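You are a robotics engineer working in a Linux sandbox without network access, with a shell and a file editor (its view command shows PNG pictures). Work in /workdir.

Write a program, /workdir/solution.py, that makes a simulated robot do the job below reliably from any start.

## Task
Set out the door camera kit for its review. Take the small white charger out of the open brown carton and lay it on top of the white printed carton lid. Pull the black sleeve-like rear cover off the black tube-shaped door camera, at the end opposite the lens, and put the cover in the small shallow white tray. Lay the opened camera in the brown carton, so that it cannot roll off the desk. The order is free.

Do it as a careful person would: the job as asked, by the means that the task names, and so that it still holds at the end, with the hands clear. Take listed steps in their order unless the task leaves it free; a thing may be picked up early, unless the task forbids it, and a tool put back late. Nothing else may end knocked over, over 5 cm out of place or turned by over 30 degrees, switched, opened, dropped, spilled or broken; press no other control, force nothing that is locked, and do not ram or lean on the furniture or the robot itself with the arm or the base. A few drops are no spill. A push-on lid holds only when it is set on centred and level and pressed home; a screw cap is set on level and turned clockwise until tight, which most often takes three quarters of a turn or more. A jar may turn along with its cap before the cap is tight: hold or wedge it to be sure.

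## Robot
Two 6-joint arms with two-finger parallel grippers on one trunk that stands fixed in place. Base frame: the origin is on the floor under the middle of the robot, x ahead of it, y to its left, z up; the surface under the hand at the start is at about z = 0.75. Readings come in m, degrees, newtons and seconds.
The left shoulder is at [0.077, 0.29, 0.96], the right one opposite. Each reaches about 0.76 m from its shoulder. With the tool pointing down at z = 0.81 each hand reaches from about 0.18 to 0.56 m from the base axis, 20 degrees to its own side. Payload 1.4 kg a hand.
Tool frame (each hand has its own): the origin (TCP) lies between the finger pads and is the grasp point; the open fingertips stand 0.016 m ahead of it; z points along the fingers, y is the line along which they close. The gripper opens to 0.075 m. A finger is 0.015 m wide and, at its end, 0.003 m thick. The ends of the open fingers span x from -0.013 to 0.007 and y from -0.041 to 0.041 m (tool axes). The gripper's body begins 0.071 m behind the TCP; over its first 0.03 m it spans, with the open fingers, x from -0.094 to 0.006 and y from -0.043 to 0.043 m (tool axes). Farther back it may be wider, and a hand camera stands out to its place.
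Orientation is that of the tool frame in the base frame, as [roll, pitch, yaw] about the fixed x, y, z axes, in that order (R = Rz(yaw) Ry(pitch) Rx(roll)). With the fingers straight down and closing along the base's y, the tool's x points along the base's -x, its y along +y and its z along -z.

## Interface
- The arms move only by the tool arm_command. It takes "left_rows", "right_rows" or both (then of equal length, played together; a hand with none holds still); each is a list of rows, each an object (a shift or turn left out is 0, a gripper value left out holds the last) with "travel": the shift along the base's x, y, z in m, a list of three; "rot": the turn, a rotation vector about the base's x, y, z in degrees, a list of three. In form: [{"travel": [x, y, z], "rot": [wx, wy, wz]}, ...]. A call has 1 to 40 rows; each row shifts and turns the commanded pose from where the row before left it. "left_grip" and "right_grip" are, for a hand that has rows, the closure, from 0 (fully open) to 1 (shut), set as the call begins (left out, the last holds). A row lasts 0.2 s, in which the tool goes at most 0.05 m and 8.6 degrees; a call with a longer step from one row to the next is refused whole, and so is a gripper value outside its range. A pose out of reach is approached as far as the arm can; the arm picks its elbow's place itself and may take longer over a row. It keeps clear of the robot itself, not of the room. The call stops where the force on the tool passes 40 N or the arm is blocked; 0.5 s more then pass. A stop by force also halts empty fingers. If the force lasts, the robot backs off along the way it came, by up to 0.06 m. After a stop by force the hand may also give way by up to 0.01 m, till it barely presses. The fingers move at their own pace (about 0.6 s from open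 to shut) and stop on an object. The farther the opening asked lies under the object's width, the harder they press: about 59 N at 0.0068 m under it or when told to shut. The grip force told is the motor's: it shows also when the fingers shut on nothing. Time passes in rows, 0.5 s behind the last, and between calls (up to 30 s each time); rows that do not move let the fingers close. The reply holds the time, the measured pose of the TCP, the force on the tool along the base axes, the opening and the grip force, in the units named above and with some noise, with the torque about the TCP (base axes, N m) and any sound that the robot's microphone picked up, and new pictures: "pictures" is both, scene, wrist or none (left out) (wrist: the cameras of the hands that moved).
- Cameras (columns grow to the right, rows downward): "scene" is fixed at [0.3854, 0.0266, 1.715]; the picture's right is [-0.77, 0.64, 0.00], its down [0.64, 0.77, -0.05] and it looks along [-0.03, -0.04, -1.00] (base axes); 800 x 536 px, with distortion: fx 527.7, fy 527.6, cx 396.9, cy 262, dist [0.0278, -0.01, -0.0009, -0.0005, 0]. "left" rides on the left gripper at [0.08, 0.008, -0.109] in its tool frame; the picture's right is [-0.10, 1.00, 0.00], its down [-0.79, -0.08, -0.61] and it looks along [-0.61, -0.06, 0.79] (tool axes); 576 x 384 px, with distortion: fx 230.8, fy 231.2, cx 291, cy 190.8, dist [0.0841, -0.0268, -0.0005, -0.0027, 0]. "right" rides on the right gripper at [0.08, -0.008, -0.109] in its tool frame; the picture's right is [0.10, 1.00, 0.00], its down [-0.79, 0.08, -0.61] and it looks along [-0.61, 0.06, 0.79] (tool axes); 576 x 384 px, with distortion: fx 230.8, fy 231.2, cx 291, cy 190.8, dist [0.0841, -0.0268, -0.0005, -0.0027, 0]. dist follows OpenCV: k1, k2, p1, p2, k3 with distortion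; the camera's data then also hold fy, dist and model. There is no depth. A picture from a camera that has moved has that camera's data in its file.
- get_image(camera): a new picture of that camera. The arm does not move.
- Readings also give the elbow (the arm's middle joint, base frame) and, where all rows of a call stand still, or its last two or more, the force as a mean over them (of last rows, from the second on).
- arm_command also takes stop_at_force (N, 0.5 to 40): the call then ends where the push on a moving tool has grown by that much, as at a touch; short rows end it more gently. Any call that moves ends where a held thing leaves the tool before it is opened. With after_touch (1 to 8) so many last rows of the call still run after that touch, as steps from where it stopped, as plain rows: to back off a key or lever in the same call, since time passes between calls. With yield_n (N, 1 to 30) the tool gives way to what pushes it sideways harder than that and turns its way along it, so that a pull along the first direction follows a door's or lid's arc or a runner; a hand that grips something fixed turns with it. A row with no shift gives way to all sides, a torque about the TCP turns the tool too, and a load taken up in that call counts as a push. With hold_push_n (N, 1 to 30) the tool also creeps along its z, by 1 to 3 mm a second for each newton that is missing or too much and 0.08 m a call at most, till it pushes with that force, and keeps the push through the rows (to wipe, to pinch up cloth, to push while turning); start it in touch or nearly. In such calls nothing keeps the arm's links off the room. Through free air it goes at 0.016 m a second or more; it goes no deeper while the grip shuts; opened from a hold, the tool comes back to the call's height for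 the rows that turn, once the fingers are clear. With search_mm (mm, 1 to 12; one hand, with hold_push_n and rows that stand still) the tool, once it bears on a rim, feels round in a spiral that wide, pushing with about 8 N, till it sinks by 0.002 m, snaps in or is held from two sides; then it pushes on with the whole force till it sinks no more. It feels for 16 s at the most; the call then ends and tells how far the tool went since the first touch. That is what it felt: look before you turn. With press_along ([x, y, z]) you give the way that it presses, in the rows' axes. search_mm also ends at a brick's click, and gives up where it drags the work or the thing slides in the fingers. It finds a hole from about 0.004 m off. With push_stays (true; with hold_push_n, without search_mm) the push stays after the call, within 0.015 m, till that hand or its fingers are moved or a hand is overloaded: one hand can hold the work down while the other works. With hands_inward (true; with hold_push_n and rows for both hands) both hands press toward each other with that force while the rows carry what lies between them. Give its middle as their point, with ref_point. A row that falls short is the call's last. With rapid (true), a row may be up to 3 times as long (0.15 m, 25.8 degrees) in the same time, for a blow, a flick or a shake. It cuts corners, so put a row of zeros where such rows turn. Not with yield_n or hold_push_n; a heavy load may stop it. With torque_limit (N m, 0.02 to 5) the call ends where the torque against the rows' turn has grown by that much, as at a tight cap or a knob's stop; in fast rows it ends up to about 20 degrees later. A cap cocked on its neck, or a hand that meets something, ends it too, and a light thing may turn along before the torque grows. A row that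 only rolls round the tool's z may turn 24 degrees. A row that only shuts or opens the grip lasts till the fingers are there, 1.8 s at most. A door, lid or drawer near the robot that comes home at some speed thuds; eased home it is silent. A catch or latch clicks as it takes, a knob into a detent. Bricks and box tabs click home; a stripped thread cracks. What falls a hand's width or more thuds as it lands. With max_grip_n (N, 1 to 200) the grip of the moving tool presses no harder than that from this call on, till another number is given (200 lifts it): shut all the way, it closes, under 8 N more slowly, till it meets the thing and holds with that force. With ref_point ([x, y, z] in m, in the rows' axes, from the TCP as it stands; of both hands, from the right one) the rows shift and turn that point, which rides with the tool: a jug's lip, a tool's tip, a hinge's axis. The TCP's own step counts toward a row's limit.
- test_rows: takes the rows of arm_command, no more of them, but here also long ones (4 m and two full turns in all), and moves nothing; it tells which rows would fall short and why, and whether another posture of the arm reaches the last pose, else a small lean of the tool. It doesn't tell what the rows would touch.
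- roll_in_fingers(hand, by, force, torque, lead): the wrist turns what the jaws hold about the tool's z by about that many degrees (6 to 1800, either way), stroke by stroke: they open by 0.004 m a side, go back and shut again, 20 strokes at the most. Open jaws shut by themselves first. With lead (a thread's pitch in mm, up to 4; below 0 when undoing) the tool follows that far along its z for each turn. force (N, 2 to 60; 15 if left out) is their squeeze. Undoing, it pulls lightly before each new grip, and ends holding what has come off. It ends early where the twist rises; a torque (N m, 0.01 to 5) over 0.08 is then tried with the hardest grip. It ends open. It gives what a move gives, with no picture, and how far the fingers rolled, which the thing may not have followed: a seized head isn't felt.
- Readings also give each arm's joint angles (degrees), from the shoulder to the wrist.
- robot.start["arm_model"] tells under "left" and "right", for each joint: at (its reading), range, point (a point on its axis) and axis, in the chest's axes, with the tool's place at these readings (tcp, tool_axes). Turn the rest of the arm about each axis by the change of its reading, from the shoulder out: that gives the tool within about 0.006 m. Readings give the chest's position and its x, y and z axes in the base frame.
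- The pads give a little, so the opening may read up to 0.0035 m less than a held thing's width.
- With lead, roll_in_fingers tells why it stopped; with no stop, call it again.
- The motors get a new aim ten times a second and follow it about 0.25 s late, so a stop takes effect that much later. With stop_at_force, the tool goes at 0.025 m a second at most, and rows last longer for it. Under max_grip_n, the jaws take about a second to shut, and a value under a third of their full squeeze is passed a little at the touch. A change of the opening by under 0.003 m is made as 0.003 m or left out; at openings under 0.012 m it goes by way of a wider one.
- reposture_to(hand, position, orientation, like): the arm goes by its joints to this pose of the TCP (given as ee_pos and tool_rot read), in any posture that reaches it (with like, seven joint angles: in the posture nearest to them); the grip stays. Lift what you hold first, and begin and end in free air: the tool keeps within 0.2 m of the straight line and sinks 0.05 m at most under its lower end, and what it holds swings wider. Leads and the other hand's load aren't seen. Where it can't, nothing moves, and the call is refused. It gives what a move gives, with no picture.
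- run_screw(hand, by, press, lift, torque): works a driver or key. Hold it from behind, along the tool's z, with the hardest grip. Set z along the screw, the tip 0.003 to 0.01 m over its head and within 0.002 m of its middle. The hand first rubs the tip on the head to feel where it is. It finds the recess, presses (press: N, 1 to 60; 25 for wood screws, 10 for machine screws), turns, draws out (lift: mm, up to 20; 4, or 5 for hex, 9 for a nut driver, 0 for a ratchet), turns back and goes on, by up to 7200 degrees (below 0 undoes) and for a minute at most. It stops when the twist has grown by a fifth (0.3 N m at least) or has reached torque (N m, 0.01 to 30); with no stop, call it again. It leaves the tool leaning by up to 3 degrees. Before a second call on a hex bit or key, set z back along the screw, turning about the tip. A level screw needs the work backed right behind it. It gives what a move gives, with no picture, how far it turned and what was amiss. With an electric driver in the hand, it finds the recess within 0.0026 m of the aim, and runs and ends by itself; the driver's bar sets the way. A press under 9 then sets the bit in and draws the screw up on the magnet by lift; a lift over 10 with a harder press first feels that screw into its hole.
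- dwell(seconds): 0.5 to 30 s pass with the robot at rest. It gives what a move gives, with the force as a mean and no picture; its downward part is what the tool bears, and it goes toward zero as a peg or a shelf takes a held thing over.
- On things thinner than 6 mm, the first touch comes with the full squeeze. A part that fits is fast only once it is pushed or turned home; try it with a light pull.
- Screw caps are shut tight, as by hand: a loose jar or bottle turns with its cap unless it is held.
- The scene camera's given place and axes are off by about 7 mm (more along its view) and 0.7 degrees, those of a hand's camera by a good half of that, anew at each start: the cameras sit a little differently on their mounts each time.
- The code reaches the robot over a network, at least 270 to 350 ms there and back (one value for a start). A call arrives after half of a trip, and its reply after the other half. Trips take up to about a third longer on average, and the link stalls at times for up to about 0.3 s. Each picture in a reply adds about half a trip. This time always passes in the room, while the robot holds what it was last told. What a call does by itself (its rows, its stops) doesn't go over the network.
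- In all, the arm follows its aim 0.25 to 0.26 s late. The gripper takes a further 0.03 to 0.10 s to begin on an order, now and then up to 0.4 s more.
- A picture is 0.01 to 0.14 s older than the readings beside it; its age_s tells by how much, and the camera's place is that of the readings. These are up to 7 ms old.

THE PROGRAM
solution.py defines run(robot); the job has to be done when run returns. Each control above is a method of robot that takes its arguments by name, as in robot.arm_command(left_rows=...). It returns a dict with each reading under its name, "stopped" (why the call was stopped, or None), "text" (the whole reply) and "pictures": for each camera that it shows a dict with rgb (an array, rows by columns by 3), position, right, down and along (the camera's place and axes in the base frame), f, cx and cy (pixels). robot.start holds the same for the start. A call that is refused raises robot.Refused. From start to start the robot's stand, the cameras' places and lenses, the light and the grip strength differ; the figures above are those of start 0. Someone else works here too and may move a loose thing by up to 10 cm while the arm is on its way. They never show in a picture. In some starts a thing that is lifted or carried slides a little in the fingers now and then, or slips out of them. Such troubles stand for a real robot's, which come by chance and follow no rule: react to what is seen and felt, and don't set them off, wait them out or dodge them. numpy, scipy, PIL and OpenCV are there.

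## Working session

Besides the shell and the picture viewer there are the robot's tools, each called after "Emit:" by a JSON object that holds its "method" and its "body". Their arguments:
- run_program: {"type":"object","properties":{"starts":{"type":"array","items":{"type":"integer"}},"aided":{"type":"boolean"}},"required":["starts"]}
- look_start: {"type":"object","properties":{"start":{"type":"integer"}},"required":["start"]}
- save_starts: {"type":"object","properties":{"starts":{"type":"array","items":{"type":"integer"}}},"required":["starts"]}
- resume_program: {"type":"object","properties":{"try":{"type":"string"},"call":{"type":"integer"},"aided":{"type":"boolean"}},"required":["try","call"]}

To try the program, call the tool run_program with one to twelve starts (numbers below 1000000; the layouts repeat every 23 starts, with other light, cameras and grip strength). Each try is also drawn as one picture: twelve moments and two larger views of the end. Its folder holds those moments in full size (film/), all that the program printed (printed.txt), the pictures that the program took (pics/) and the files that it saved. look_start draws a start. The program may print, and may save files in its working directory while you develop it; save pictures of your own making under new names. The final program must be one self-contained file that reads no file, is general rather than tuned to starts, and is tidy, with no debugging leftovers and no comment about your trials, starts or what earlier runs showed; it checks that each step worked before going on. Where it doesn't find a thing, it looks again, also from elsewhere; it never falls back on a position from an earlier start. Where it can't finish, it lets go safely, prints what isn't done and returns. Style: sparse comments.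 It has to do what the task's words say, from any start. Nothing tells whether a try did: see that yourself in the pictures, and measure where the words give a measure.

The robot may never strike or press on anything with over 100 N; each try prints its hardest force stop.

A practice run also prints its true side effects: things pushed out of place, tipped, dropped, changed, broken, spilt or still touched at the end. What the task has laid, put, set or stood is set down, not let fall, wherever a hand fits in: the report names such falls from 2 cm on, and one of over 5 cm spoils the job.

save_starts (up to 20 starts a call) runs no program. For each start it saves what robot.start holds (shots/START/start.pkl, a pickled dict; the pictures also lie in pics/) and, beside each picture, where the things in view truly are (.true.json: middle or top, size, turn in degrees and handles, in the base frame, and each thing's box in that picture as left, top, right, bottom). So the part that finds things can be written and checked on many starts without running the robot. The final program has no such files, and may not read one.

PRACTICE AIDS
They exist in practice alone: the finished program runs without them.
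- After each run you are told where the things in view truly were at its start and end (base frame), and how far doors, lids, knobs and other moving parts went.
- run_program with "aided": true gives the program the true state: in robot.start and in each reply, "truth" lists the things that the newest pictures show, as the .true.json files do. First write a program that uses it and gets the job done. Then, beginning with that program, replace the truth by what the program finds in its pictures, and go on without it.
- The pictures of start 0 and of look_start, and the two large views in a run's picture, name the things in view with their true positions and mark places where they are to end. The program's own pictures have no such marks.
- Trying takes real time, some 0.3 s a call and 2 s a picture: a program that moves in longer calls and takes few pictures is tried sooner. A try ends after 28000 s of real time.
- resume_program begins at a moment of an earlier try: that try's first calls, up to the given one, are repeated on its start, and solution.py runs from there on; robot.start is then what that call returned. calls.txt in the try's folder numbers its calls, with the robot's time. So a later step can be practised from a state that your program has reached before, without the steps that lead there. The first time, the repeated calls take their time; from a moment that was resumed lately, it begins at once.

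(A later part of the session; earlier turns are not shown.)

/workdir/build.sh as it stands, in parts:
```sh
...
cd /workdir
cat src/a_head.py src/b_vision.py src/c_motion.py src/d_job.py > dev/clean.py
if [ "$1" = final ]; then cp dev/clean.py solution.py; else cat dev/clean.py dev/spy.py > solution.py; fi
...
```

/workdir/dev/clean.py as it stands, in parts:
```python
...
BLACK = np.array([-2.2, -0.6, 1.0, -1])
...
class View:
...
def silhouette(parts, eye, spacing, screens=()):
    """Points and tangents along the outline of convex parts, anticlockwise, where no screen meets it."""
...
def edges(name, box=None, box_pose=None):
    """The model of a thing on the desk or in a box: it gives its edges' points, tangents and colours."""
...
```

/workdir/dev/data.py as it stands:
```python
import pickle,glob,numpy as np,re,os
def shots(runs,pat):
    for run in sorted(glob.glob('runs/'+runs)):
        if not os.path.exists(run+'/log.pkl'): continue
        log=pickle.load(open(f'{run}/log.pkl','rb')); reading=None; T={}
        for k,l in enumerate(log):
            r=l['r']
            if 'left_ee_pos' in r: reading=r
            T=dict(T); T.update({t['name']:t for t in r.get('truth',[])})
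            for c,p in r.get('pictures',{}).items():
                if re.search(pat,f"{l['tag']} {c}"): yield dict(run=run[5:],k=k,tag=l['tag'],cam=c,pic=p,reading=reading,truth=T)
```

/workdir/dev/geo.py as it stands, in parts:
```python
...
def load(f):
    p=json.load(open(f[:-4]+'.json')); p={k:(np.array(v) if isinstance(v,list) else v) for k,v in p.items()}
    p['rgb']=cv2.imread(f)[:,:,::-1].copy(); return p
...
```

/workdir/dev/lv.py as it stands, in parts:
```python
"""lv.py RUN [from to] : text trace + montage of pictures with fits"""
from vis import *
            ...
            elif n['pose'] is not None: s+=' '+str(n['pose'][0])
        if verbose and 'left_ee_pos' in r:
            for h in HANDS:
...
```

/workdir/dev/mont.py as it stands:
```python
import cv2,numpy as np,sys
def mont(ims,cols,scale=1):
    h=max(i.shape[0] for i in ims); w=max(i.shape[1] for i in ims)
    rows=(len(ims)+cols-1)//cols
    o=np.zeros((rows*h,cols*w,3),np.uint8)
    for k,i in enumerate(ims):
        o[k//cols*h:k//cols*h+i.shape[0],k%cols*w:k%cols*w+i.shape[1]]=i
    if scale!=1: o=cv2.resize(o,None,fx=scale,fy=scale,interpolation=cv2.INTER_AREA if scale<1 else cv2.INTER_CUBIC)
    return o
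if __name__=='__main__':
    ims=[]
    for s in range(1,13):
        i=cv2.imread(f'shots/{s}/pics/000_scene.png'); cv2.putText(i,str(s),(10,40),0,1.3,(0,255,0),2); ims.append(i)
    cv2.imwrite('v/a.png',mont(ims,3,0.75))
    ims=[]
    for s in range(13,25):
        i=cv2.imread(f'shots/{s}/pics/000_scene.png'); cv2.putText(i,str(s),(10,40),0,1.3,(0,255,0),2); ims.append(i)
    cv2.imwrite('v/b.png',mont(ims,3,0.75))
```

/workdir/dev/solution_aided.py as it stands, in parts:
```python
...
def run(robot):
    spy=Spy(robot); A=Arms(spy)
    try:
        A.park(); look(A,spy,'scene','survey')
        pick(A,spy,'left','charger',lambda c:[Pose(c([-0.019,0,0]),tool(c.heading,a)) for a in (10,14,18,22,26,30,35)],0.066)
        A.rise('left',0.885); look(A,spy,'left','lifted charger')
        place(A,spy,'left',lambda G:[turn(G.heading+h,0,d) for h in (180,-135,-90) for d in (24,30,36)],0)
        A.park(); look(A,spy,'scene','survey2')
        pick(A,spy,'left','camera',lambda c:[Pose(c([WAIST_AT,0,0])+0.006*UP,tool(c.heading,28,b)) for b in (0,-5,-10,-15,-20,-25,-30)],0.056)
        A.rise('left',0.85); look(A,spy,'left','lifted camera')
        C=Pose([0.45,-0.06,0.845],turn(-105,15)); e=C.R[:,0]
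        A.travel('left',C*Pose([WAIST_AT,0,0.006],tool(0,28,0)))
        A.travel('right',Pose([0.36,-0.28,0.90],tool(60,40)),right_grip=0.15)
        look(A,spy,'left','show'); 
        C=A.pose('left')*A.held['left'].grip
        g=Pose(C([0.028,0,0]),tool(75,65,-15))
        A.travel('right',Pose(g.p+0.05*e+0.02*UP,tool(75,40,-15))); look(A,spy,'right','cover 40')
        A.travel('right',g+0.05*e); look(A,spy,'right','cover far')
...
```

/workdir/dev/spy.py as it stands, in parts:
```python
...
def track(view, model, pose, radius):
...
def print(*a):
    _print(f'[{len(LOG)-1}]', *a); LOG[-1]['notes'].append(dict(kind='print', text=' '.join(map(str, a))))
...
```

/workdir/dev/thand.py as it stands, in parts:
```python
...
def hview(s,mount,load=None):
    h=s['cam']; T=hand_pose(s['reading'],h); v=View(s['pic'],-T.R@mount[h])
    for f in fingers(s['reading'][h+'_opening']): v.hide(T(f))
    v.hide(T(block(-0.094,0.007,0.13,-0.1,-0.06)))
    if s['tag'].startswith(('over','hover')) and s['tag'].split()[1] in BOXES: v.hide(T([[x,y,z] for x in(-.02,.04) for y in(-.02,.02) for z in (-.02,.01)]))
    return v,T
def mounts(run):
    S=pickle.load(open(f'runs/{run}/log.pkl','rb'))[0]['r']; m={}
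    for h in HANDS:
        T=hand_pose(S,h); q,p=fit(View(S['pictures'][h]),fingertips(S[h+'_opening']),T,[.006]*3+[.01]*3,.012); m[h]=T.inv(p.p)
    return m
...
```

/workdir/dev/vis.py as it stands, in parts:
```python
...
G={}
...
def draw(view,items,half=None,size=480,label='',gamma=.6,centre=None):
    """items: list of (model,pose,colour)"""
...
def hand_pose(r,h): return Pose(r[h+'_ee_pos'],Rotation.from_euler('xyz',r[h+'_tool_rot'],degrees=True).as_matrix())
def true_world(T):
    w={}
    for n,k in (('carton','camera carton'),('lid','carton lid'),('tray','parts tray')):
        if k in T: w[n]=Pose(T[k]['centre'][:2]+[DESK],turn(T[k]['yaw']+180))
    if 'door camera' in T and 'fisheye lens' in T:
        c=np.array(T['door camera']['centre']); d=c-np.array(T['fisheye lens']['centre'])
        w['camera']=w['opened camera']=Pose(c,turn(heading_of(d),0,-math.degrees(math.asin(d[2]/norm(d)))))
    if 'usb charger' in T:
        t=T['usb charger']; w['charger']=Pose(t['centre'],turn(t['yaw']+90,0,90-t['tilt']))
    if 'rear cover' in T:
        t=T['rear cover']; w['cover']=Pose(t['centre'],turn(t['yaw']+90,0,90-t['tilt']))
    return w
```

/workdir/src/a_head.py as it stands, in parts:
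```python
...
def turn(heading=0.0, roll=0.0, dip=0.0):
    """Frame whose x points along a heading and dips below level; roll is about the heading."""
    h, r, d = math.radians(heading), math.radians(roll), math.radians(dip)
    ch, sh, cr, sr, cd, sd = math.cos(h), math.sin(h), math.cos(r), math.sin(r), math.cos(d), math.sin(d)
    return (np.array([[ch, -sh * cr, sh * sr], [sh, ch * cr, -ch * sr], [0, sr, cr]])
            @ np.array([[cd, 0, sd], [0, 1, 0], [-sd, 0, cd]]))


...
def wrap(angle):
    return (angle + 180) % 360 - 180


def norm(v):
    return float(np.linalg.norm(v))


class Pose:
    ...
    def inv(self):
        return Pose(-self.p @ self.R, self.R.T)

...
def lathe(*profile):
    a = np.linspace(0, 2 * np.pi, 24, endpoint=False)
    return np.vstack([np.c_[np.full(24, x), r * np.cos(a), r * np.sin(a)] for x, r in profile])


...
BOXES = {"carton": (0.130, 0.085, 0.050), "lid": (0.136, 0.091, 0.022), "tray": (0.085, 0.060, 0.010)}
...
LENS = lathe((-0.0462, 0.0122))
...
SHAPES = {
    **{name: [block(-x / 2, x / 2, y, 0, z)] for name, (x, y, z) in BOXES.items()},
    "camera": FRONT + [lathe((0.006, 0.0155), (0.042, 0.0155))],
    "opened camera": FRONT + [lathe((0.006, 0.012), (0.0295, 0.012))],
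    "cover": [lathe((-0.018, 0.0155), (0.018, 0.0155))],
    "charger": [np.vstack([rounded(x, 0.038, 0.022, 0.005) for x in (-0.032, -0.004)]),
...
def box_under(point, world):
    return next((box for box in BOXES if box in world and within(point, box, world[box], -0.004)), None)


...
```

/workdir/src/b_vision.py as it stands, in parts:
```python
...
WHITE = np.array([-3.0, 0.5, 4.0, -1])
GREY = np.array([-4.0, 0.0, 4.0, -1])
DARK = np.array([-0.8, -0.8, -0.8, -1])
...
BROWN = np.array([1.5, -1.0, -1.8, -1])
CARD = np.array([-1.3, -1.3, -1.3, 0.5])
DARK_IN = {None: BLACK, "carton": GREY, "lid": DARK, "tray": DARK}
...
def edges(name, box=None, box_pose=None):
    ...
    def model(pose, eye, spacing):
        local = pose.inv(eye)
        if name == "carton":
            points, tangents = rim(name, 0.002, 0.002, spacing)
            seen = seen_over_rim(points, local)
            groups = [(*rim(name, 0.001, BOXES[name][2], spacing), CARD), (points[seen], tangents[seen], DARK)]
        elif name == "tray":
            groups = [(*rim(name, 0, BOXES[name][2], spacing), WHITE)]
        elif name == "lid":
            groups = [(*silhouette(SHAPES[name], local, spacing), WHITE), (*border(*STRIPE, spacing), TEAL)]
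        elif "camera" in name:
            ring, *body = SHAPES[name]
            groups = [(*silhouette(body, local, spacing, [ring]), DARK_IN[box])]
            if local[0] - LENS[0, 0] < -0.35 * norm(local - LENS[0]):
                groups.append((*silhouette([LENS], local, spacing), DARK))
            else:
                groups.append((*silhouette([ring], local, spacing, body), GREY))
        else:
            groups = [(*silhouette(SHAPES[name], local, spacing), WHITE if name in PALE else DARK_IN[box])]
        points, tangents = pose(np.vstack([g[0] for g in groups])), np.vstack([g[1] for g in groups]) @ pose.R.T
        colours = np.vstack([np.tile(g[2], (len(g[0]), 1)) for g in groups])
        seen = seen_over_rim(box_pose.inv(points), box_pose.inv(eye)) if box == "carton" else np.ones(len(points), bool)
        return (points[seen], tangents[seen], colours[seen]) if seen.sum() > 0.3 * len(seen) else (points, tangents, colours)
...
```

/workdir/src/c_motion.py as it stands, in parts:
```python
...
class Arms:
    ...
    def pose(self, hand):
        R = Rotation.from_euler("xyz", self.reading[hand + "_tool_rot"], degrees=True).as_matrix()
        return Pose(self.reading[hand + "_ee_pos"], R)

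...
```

View /workdir/v/a.png

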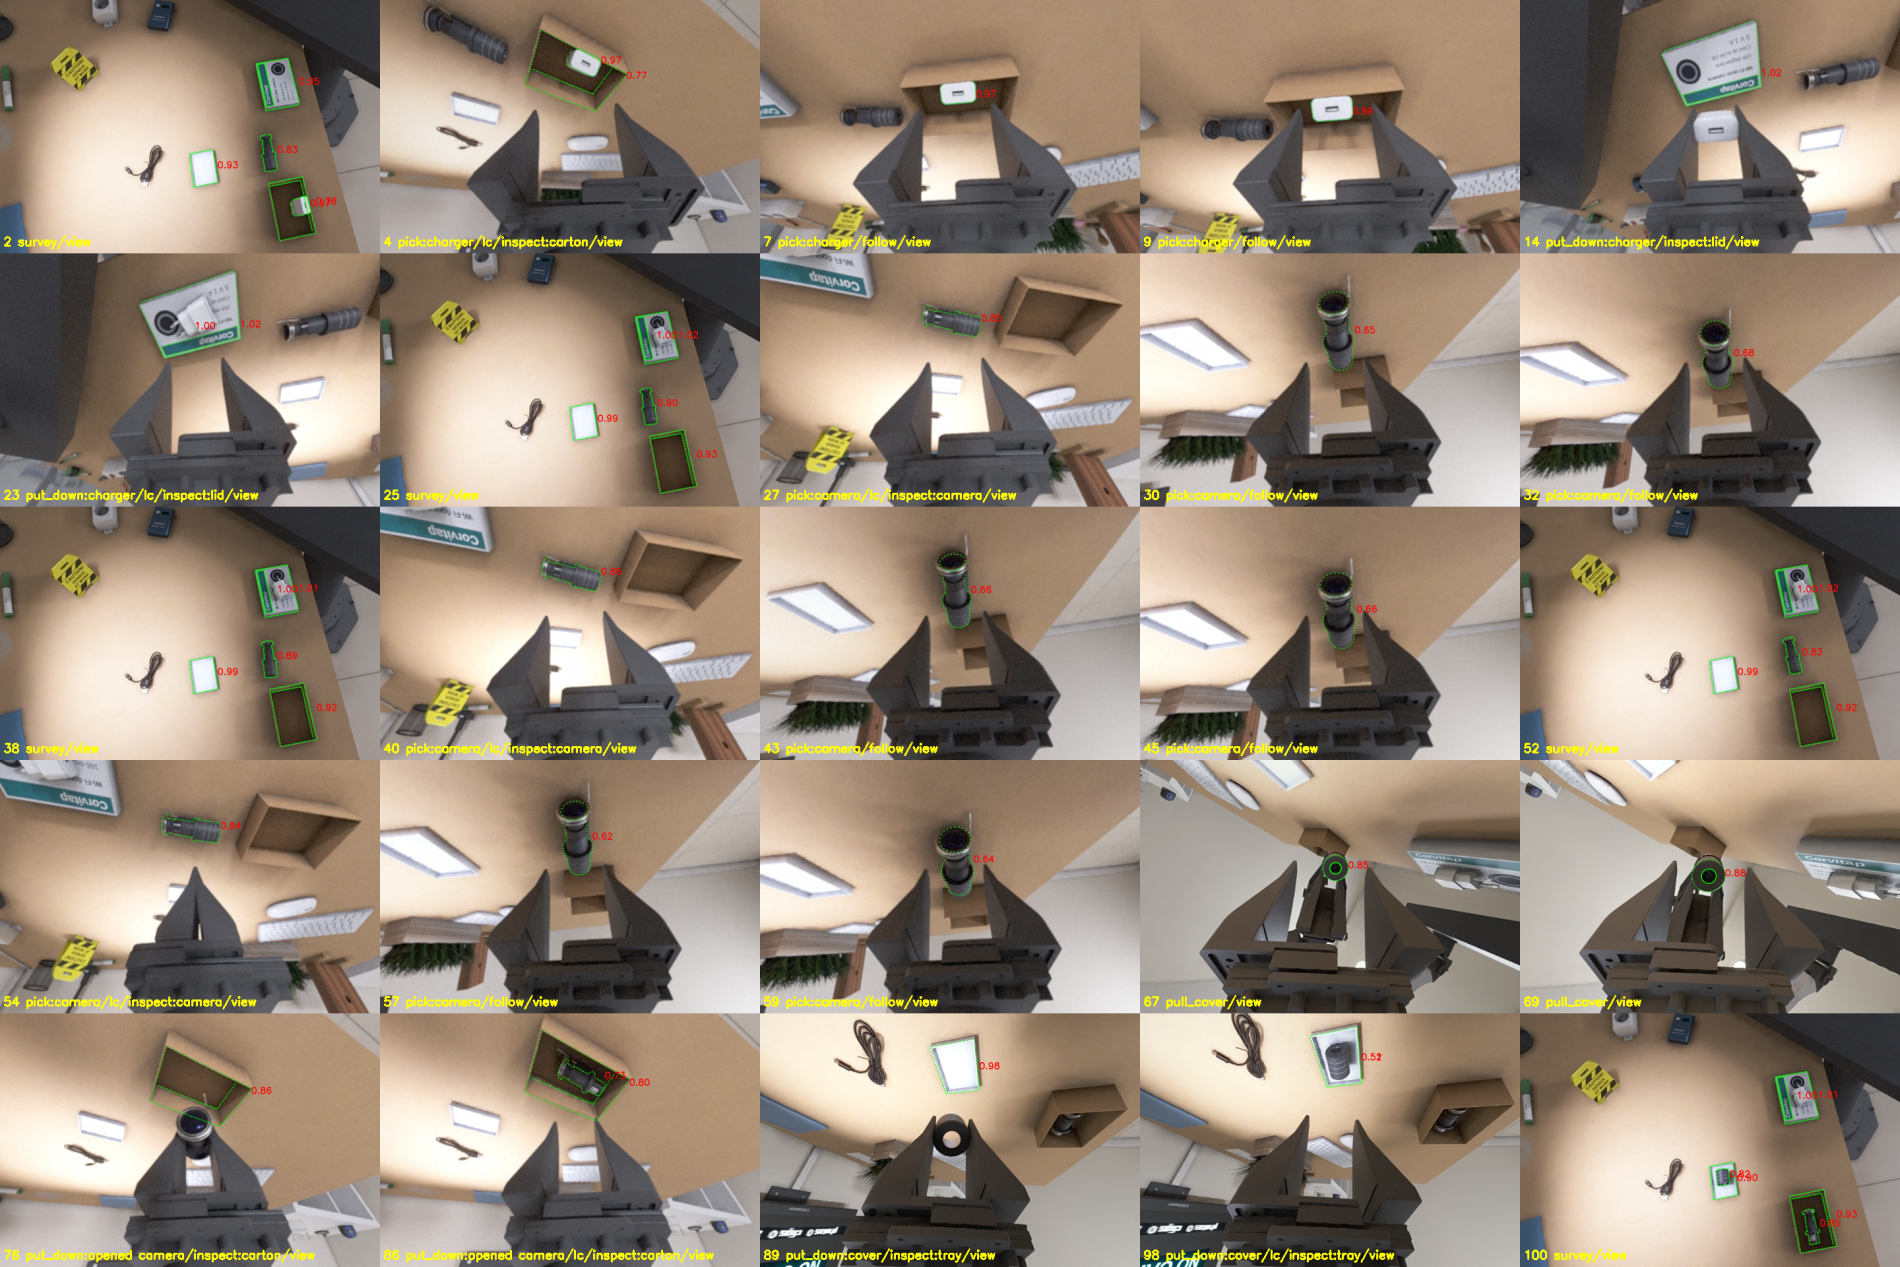

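```bash
cd /workdir && cat > dev/zv.py <<'EOF'
"""zv.py RUN k1,k2 : zoomed fits"""
from vis import *
from mont import mont
import sys,pickle
ims=[]
for spec in sys.argv[1:]:
    run,ks=spec.split(':'); log=pickle.load(open(f'runs/{run}/log.pkl','rb'))
    for k in map(int,ks.split(',')):
        l=log[k]; pic=list(l['r']['pictures'].values())[0]
        for n in l['notes']:
            if n['kind'] in('fit','track') and n['pose'] is not None:
                v=View(pic); v.camera=Pose(*n['cam']); p=Pose(*n['pose'])
                if n['kind']=='track': m=lambda *a:(n['pts'],)
                else:
                    w={a:Pose(*b) for a,b in n['world'].items()}; b=None if n['name'] in BOXES else box_under(p.p,w); m=edges(n['name'],b,w.get(b))
                ims.append(draw(v,[(m,p,(0,255,0))],size=470,label=f'{run[4:]} {k} {n["score"]:.2f}'))
cv2.imwrite('v/a.png',mont(ims,min(4,len(ims))))
EOF
python3 dev/zv.py 007_start1:27,30,32,43,45,57,59,86
```

```text
(no output)
```

View /workdir/v/a.png

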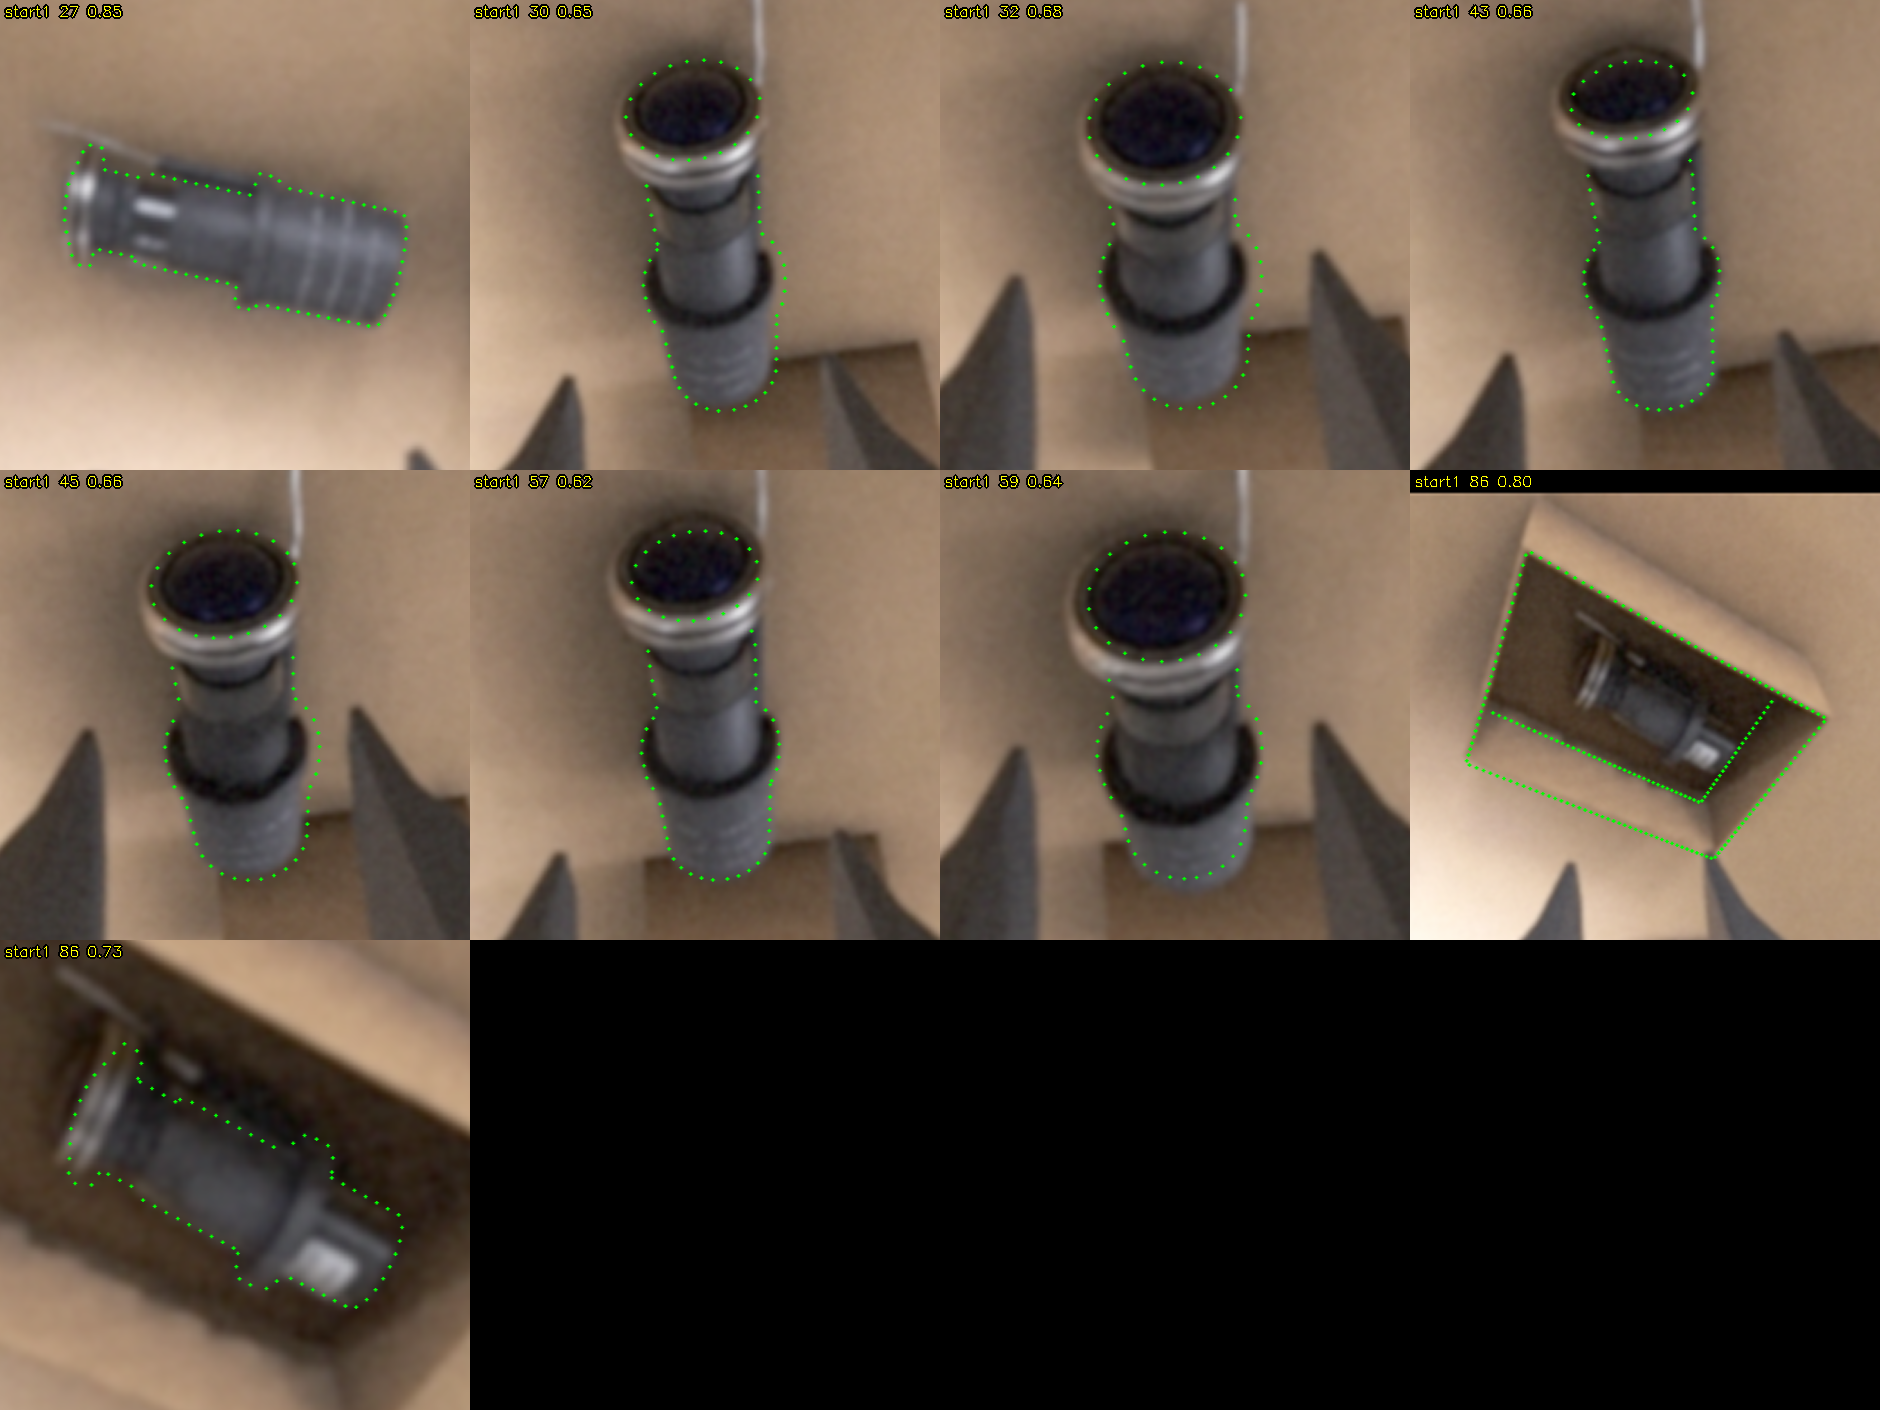

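```bash
cd /workdir && cat > dev/t.py <<'EOF'
from vis import *
from data import shots
from mont import mont
from thand import mounts,hview
ims=[]; last=None
def body_only(pose,eye,spacing):
    ring,*body=SHAPES['camera']; p,t=silhouette(body,pose.inv(eye),spacing,[ring*[1,1.1,1.1]])
    return pose(p),t@pose.R.T,np.tile(BLACK,(len(p),1))
def circ(*prof): return lambda pose,e,s:(pose(lathe(*prof)),)
for s in shots('00[56]*','(hover|at) camera'):
    if s['run'][9:] not in('2','4','6','12'): continue
    if s['run']!=last: M=mounts(s['run']); last=s['run']
    v,T=hview(s,M); w=true_world(s['truth'])
    p=track(v,body_only,w['camera'],0.03) or w['camera']
    print(s['run'],s['tag'],np.round((p.p-w['camera'].p)*1000))
    ims.append(draw(v,[(body_only,p,(0,255,0)),(circ((-.0455,.015)),p,(0,0,255)),(circ((-.0415,.015)),p,(255,0,255)),(circ((-.0462,.0122)),p,(255,255,0)),(circ((.001,.0175)),p,(0,255,255))],size=470,label=s['run']))
cv2.imwrite('v/a.png',mont(ims,4))
EOF
python3 dev/t.py
```

```text
006_start12 hover camera [ -3. -17.   5.]
006_start12 at camera [ 1. -9. -1.]
006_start2 hover camera [-0. -5.  2.]
006_start2 at camera [ 3. -2. -1.]
006_start4 hover camera [-0. -3.  2.]
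006_start4 at camera [ 4. -0.  0.]
006_start6 hover camera [ 1.  0. -0.]
006_start6 at camera [ 5.  2. -2.]
```

View /workdir/v/a.png

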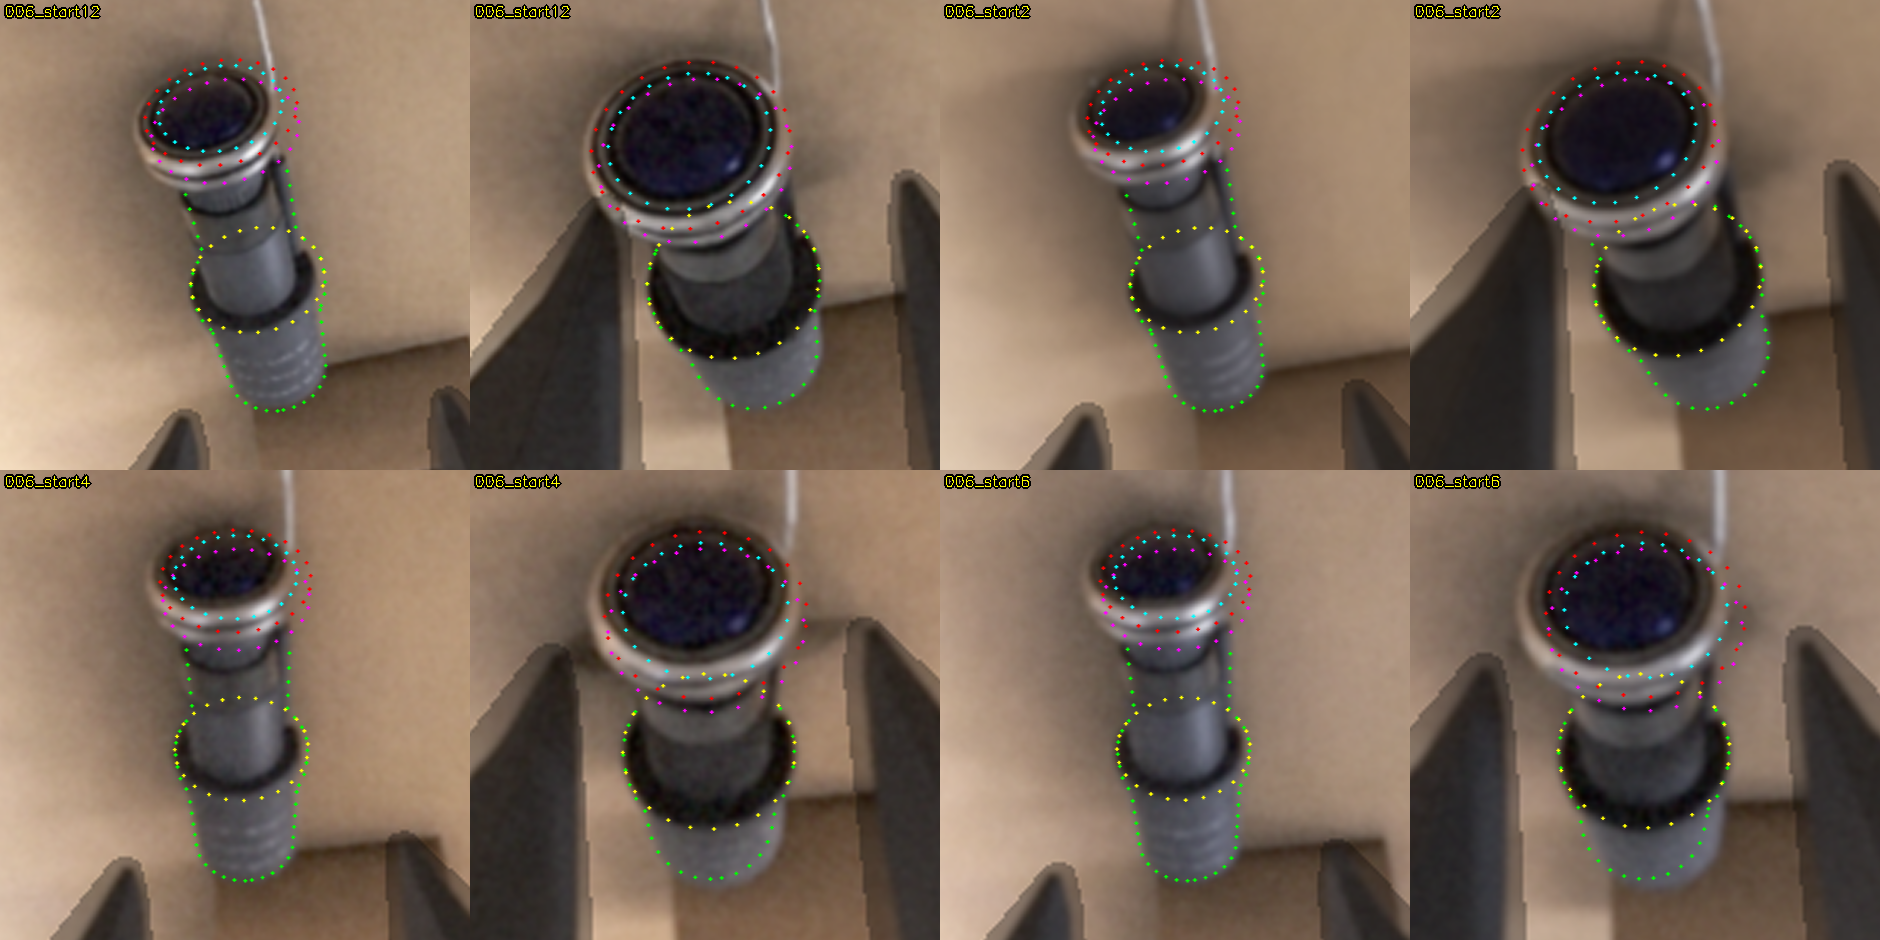

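```bash
cd /workdir && cat > dev/t.py <<'EOF'
from vis import *
import pickle,glob
for run in sorted(glob.glob('runs/00[56]*')):
    log=pickle.load(open(run+'/log.pkl','rb')); out={}
    for l in log:
        r=l['r']
        if 'left_ee_pos' in r: R=r
        T={t['name']:t for t in r.get('truth',[])}
        for tags,h,n in ((('gripped charger','lifted charger','over lid','hover lid','at lid'),'left','usb charger'),(('gripped camera','lifted camera','show','over carton','hover carton'),'left','fisheye lens'),(('pulled','over tray','hover tray','at tray'),'right','rear cover')):
            if l['tag'] in tags and n in T and h in r['pictures']:
                H=hand_pose(R,h); out.setdefault(n,[]).append((l['tag'],H,np.array(T[n]['centre'])))
    s=run[9:]
    for n,v in out.items():
        g=v[0][1].inv(v[0][2]); s+=f' |{n[:4]} g{np.round(g*1000).astype(int)} dz '+' '.join(f'{(c-H(g))[2]*1000:.0f}/{norm((c-H(g))[:2])*1000:.0f}' for t,H,c in v[1:])
    print(s.replace('  ',' '))
EOF
python3 dev/t.py
```

```text
start1 |usb g[-8 4 15] dz -2/1 -9/7 -2/8 -2/9 |fish g[25 5 -6] dz -1/2 -5/23 2/11 1/3 |rear g[-10 -2 26] dz 2/2 2/3 2/3
start10 |usb g[-9 2 15] dz -1/0 -3/3 5/4 6/3 |fish g[23 1 -8] dz -1/1 -0/8 2/4 1/1 |rear g[-2 2 5] dz -1/5 -1/4 0/4
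start12 |usb g[-6 2 18] dz -1/0 -2/13 -1/9 -1/10 |fish g[24 5 -7] dz -1/2 -6/20 -1/12 -0/7 |rear g[-11  0 26] dz -1/3 -1/2 -1/2
start19 |usb g[-9 2 11] dz 1/1 -4/5 -0/3 -0/4 |fish g[28 3 -6] dz -1/1 -4/14
start2 |usb g[-8 2 13] dz 0/1 -2/2 -2/4 -2/4 |fish g[21 5 -8] dz -1/1 -3/9 0/6 1/3 |rear g[-3 6 6] dz -4/5 -3/2 -3/3
start24 |usb g[-15  3 25] dz 0/1 -3/7 3/9 4/10 |fish g[26 5 -6] dz -0/2 -6/22 1/10 0/3 |rear g[-11 -2 26] dz 3/2 2/3 2/2
start3 |usb g[-8 4 16] dz -4/7 -7/13 -4/13 -2/15 |fish g[25 3 -8] dz -1/2 -4/25 1/15 -0/8 |rear g[-25 -1 76] dz -70/256 -26/225 19/223
start4 |usb g[-7 2 16] dz 0/0 -0/3 4/5 5/6 |fish g[21 0 -7] dz -1/1 -3/10 0/4 0/1 |rear g[-3 2 6] dz -4/5 -4/3 -3/4
start5 |usb g[-5 2 17] dz -2/2 -2/6 0/4 0/6 |fish g[26 4 -7] dz -0/1 -5/14 2/8 2/4 |rear g[-8 2 17] dz -2/4 -3/4 -1/3
start6 |usb g[-9 1 16] dz -0/0 -2/1 -0/3 1/4 |fish g[23 1 -6] dz -1/1 -2/8 2/6 1/1 |rear g[-4 1 9] dz -1/4 -2/2 -1/4
start7
```

```bash
cd /workdir && python3 - <<'EOF'
p='src/b_vision.py'; s=open(p).read()
old=s[s.index('''            if local[0] - LENS[0, 0]'''):s.index('''        else:
            groups = [(*silhouette(SHAPES[name], local, spacing), WHITE if''')]
new='''            if local[0] - LENS[0, 0] < -0.35 * norm(local - LENS[0]):
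                groups += [(*silhouette([LENS], local, spacing), DARK), (*silhouette([ring], local, spacing), METAL),
                           (*silhouette([body[2][:24]], local, spacing, [ring, *body[:2]]), DARK)]
            else:
                groups.append((*silhouette([ring], local, spacing, body), GREY))
'''
s=s.replace(old,new).replace("CARD = np","METAL = np.array([-0.8, -0.8, -0.8, 1])\nCARD = np")
open(p,'w').write(s)
EOF
cat > dev/ttube.py <<'EOF'
from vis import *
from data import shots
from mont import mont
from thand import mounts,hview
import sys
ims=[]; last=None; E=[]
F=G['fit']; rec=[]
def f2(*a): r=F(*a); rec.append(r[0]); return r
G['fit']=f2
rng=np.random.default_rng(0)
for s in shots('00[5-9]*','((hover|at) camera|pick:camera/follow)'):
    if s['run']!=last: M=mounts(s['run']); last=s['run']
    v,T=hview(s,M); w=true_world(s['truth']); line=f"{s['run']} {s['k']}"
    if 'camera' not in w: continue
    for rep in range(3):
        rec.clear(); m=edges('camera')
        p=track(v,m,Pose(w['camera'].p+rng.normal(0,1,3)*[.008,.008,.003],turn(w['camera'].heading+rng.normal()*3,0,-3)),0.03)
        d=turn(-44)@(p([-.02,0,0])-w['camera']([-.02,0,0]))*1000; E.append(d)
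        line+=f" | {max(rec):.2f} {np.round(d).astype(int)} h{wrap(p.heading-w['camera'].heading):.0f}"
    print(line)
    ims.append(draw(v,[(m,p,(0,255,0))],size=310,label=s['run']))
print(np.mean(E,0),np.std(E,0))
cv2.imwrite('v/a.png',mont(ims[::2],6))
EOF
python3 dev/ttube.py
```

```text
005_start1 34 | 0.68 [-4 -8 -2] h-2 | 0.69 [-3 -8 -3] h-2 | 0.70 [-3 -8 -3] h-2
005_start1 38 | 0.73 [-5 -7  0] h-1 | 0.73 [-9 -6  1] h-1 | 0.74 [-8 -7  0] h-1
006_start10 34 | 0.65 [1 0 2] h-3 | 0.69 [ 7 -1 -2] h-2 | 0.66 [ 2 -1  1] h-3
006_start10 40 | 0.79 [ 2 -2  2] h-2 | 0.77 [ 2 -2  2] h-2 | 0.80 [ 3 -2  1] h-1
006_start12 32 | 0.72 [ -9 -14   0] h3 | 0.73 [ -9 -14   0] h3 | 0.70 [ -6 -14  -2] h2
006_start12 36 | 0.83 [-7 -8  0] h3 | 0.82 [-7 -8  0] h3 | 0.81 [-6 -8  0] h3
006_start19 35 | 0.69 [ 0 -5 -3] h-1 | 0.69 [ 0 -5 -3] h-1 | 0.70 [-1 -5 -3] h-1
006_start19 39 | 0.80 [-3 -4  0] h-0 | 0.78 [-3 -4  0] h0 | 0.79 [-3 -4  0] h-0
006_start2 34 | 0.69 [ 4 -7 -4] h4 | 0.68 [ 2 -7 -3] h4 | 0.69 [ 4 -7 -4] h4
006_start2 38 | 0.77 [-1 -5 -1] h5 | 0.78 [ 1 -5 -2] h4 | 0.76 [ 1 -5 -2] h4
006_start24 34 | 0.68 [-3 -8 -2] h-2 | 0.63 [-9 -7  2] h-2 | 0.70 [-4 -8 -2] h-2
006_start24 40 | 0.72 [-9 -6  2] h-1 | 0.70 [-3 -7  0] h-0 | 0.75 [-7 -6  1] h-1
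006_start3 33 | 0.73 [-13  -8  -1] h-1 | 0.73 [-13  -8  -1] h-1 | 0.74 [-13  -8  -1] h-1
006_start3 39 | 0.80 [-11  -4   0] h-1 | 0.81 [-12  -4   1] h0 | 0.79 [-11  -4   0] h-0
006_start4 34 | 0.62 [-1 -2  0] h-2 | 0.62 [-1 -2  0] h-2 | 0.63 [-2 -2  1] h-2
006_start4 38 | 0.77 [ 0 -2  0] h-1 | 0.74 [ 0 -2  1] h-1 | 0.76 [ 2 -2 -1] h-1
006_start5 32 | 0.71 [ -1 -10  -2] h2 | 0.72 [ -2 -10  -2] h2 | 0.67 [ -3 -10  -1] h2
006_start5 36 | 0.82 [-4 -7 -1] h2 | 0.82 [-4 -7  0] h3 | 0.83 [-4 -7  0] h3
006_start6 32 | 0.69 [ 4 -1 -3] h-2 | 0.69 [ 4 -1 -4] h-2 | 0.68 [ 5 -1 -4] h-2
006_start6 36 | 0.73 [ 1 -2  0] h-1 | 0.72 [ 4 -2 -2] h-2 | 0.72 [ 1 -2  0] h-1
007_start0 31 | 0.72 [-4  0 -1] h-3 | 0.70 [ 0 -1 -3] h-3 | 0.72 [-4  1  0] h-4
007_start0 33 | 0.78 [-3 -1 -1] h-3 | 0.78 [-3 -1 -1] h-3 | 0.76 [-2 -1 -1] h-3
007_start1 30 | 0.64 [-3 -9 -2] h-2 | 0.67 [-9 -9  1] h-0 | 0.66 [-8 -8  1] h-2
007_start1 32 | 0.66 [-8 -8  1] h-2 | 0.69 [-6 -8 -1] h-2 | 0.69 [-7 -8  0] h-1
007_start1 43 | 0.69 [-4 -9 -3] h-2 | 0.67 [-6 -8 -1] h-2 | 0.67 [-6 -8 -1] h-2
007_start1 45 | 0.66 [-7 -8 -2] h-1 | 0.67 [-7 -8  0] h-1 | 0.67 [-7 -8  0] h-1
007_start1 57 | 0.65 [-8 -8  0] h-2 | 0.66 [-9 -8  1] h-2 | 0.66 [-8 -8  0] h-2
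007_start1 59 | 0.70 [-8 -8  0] h-1 | 0.71 [-8 -8  0] h-1 | 0.68 [-9 -7  1] h-1
[-3.71604089 -5.72226281 -0.72013175] [4.64231724 3.29027652 1.49492095]
```

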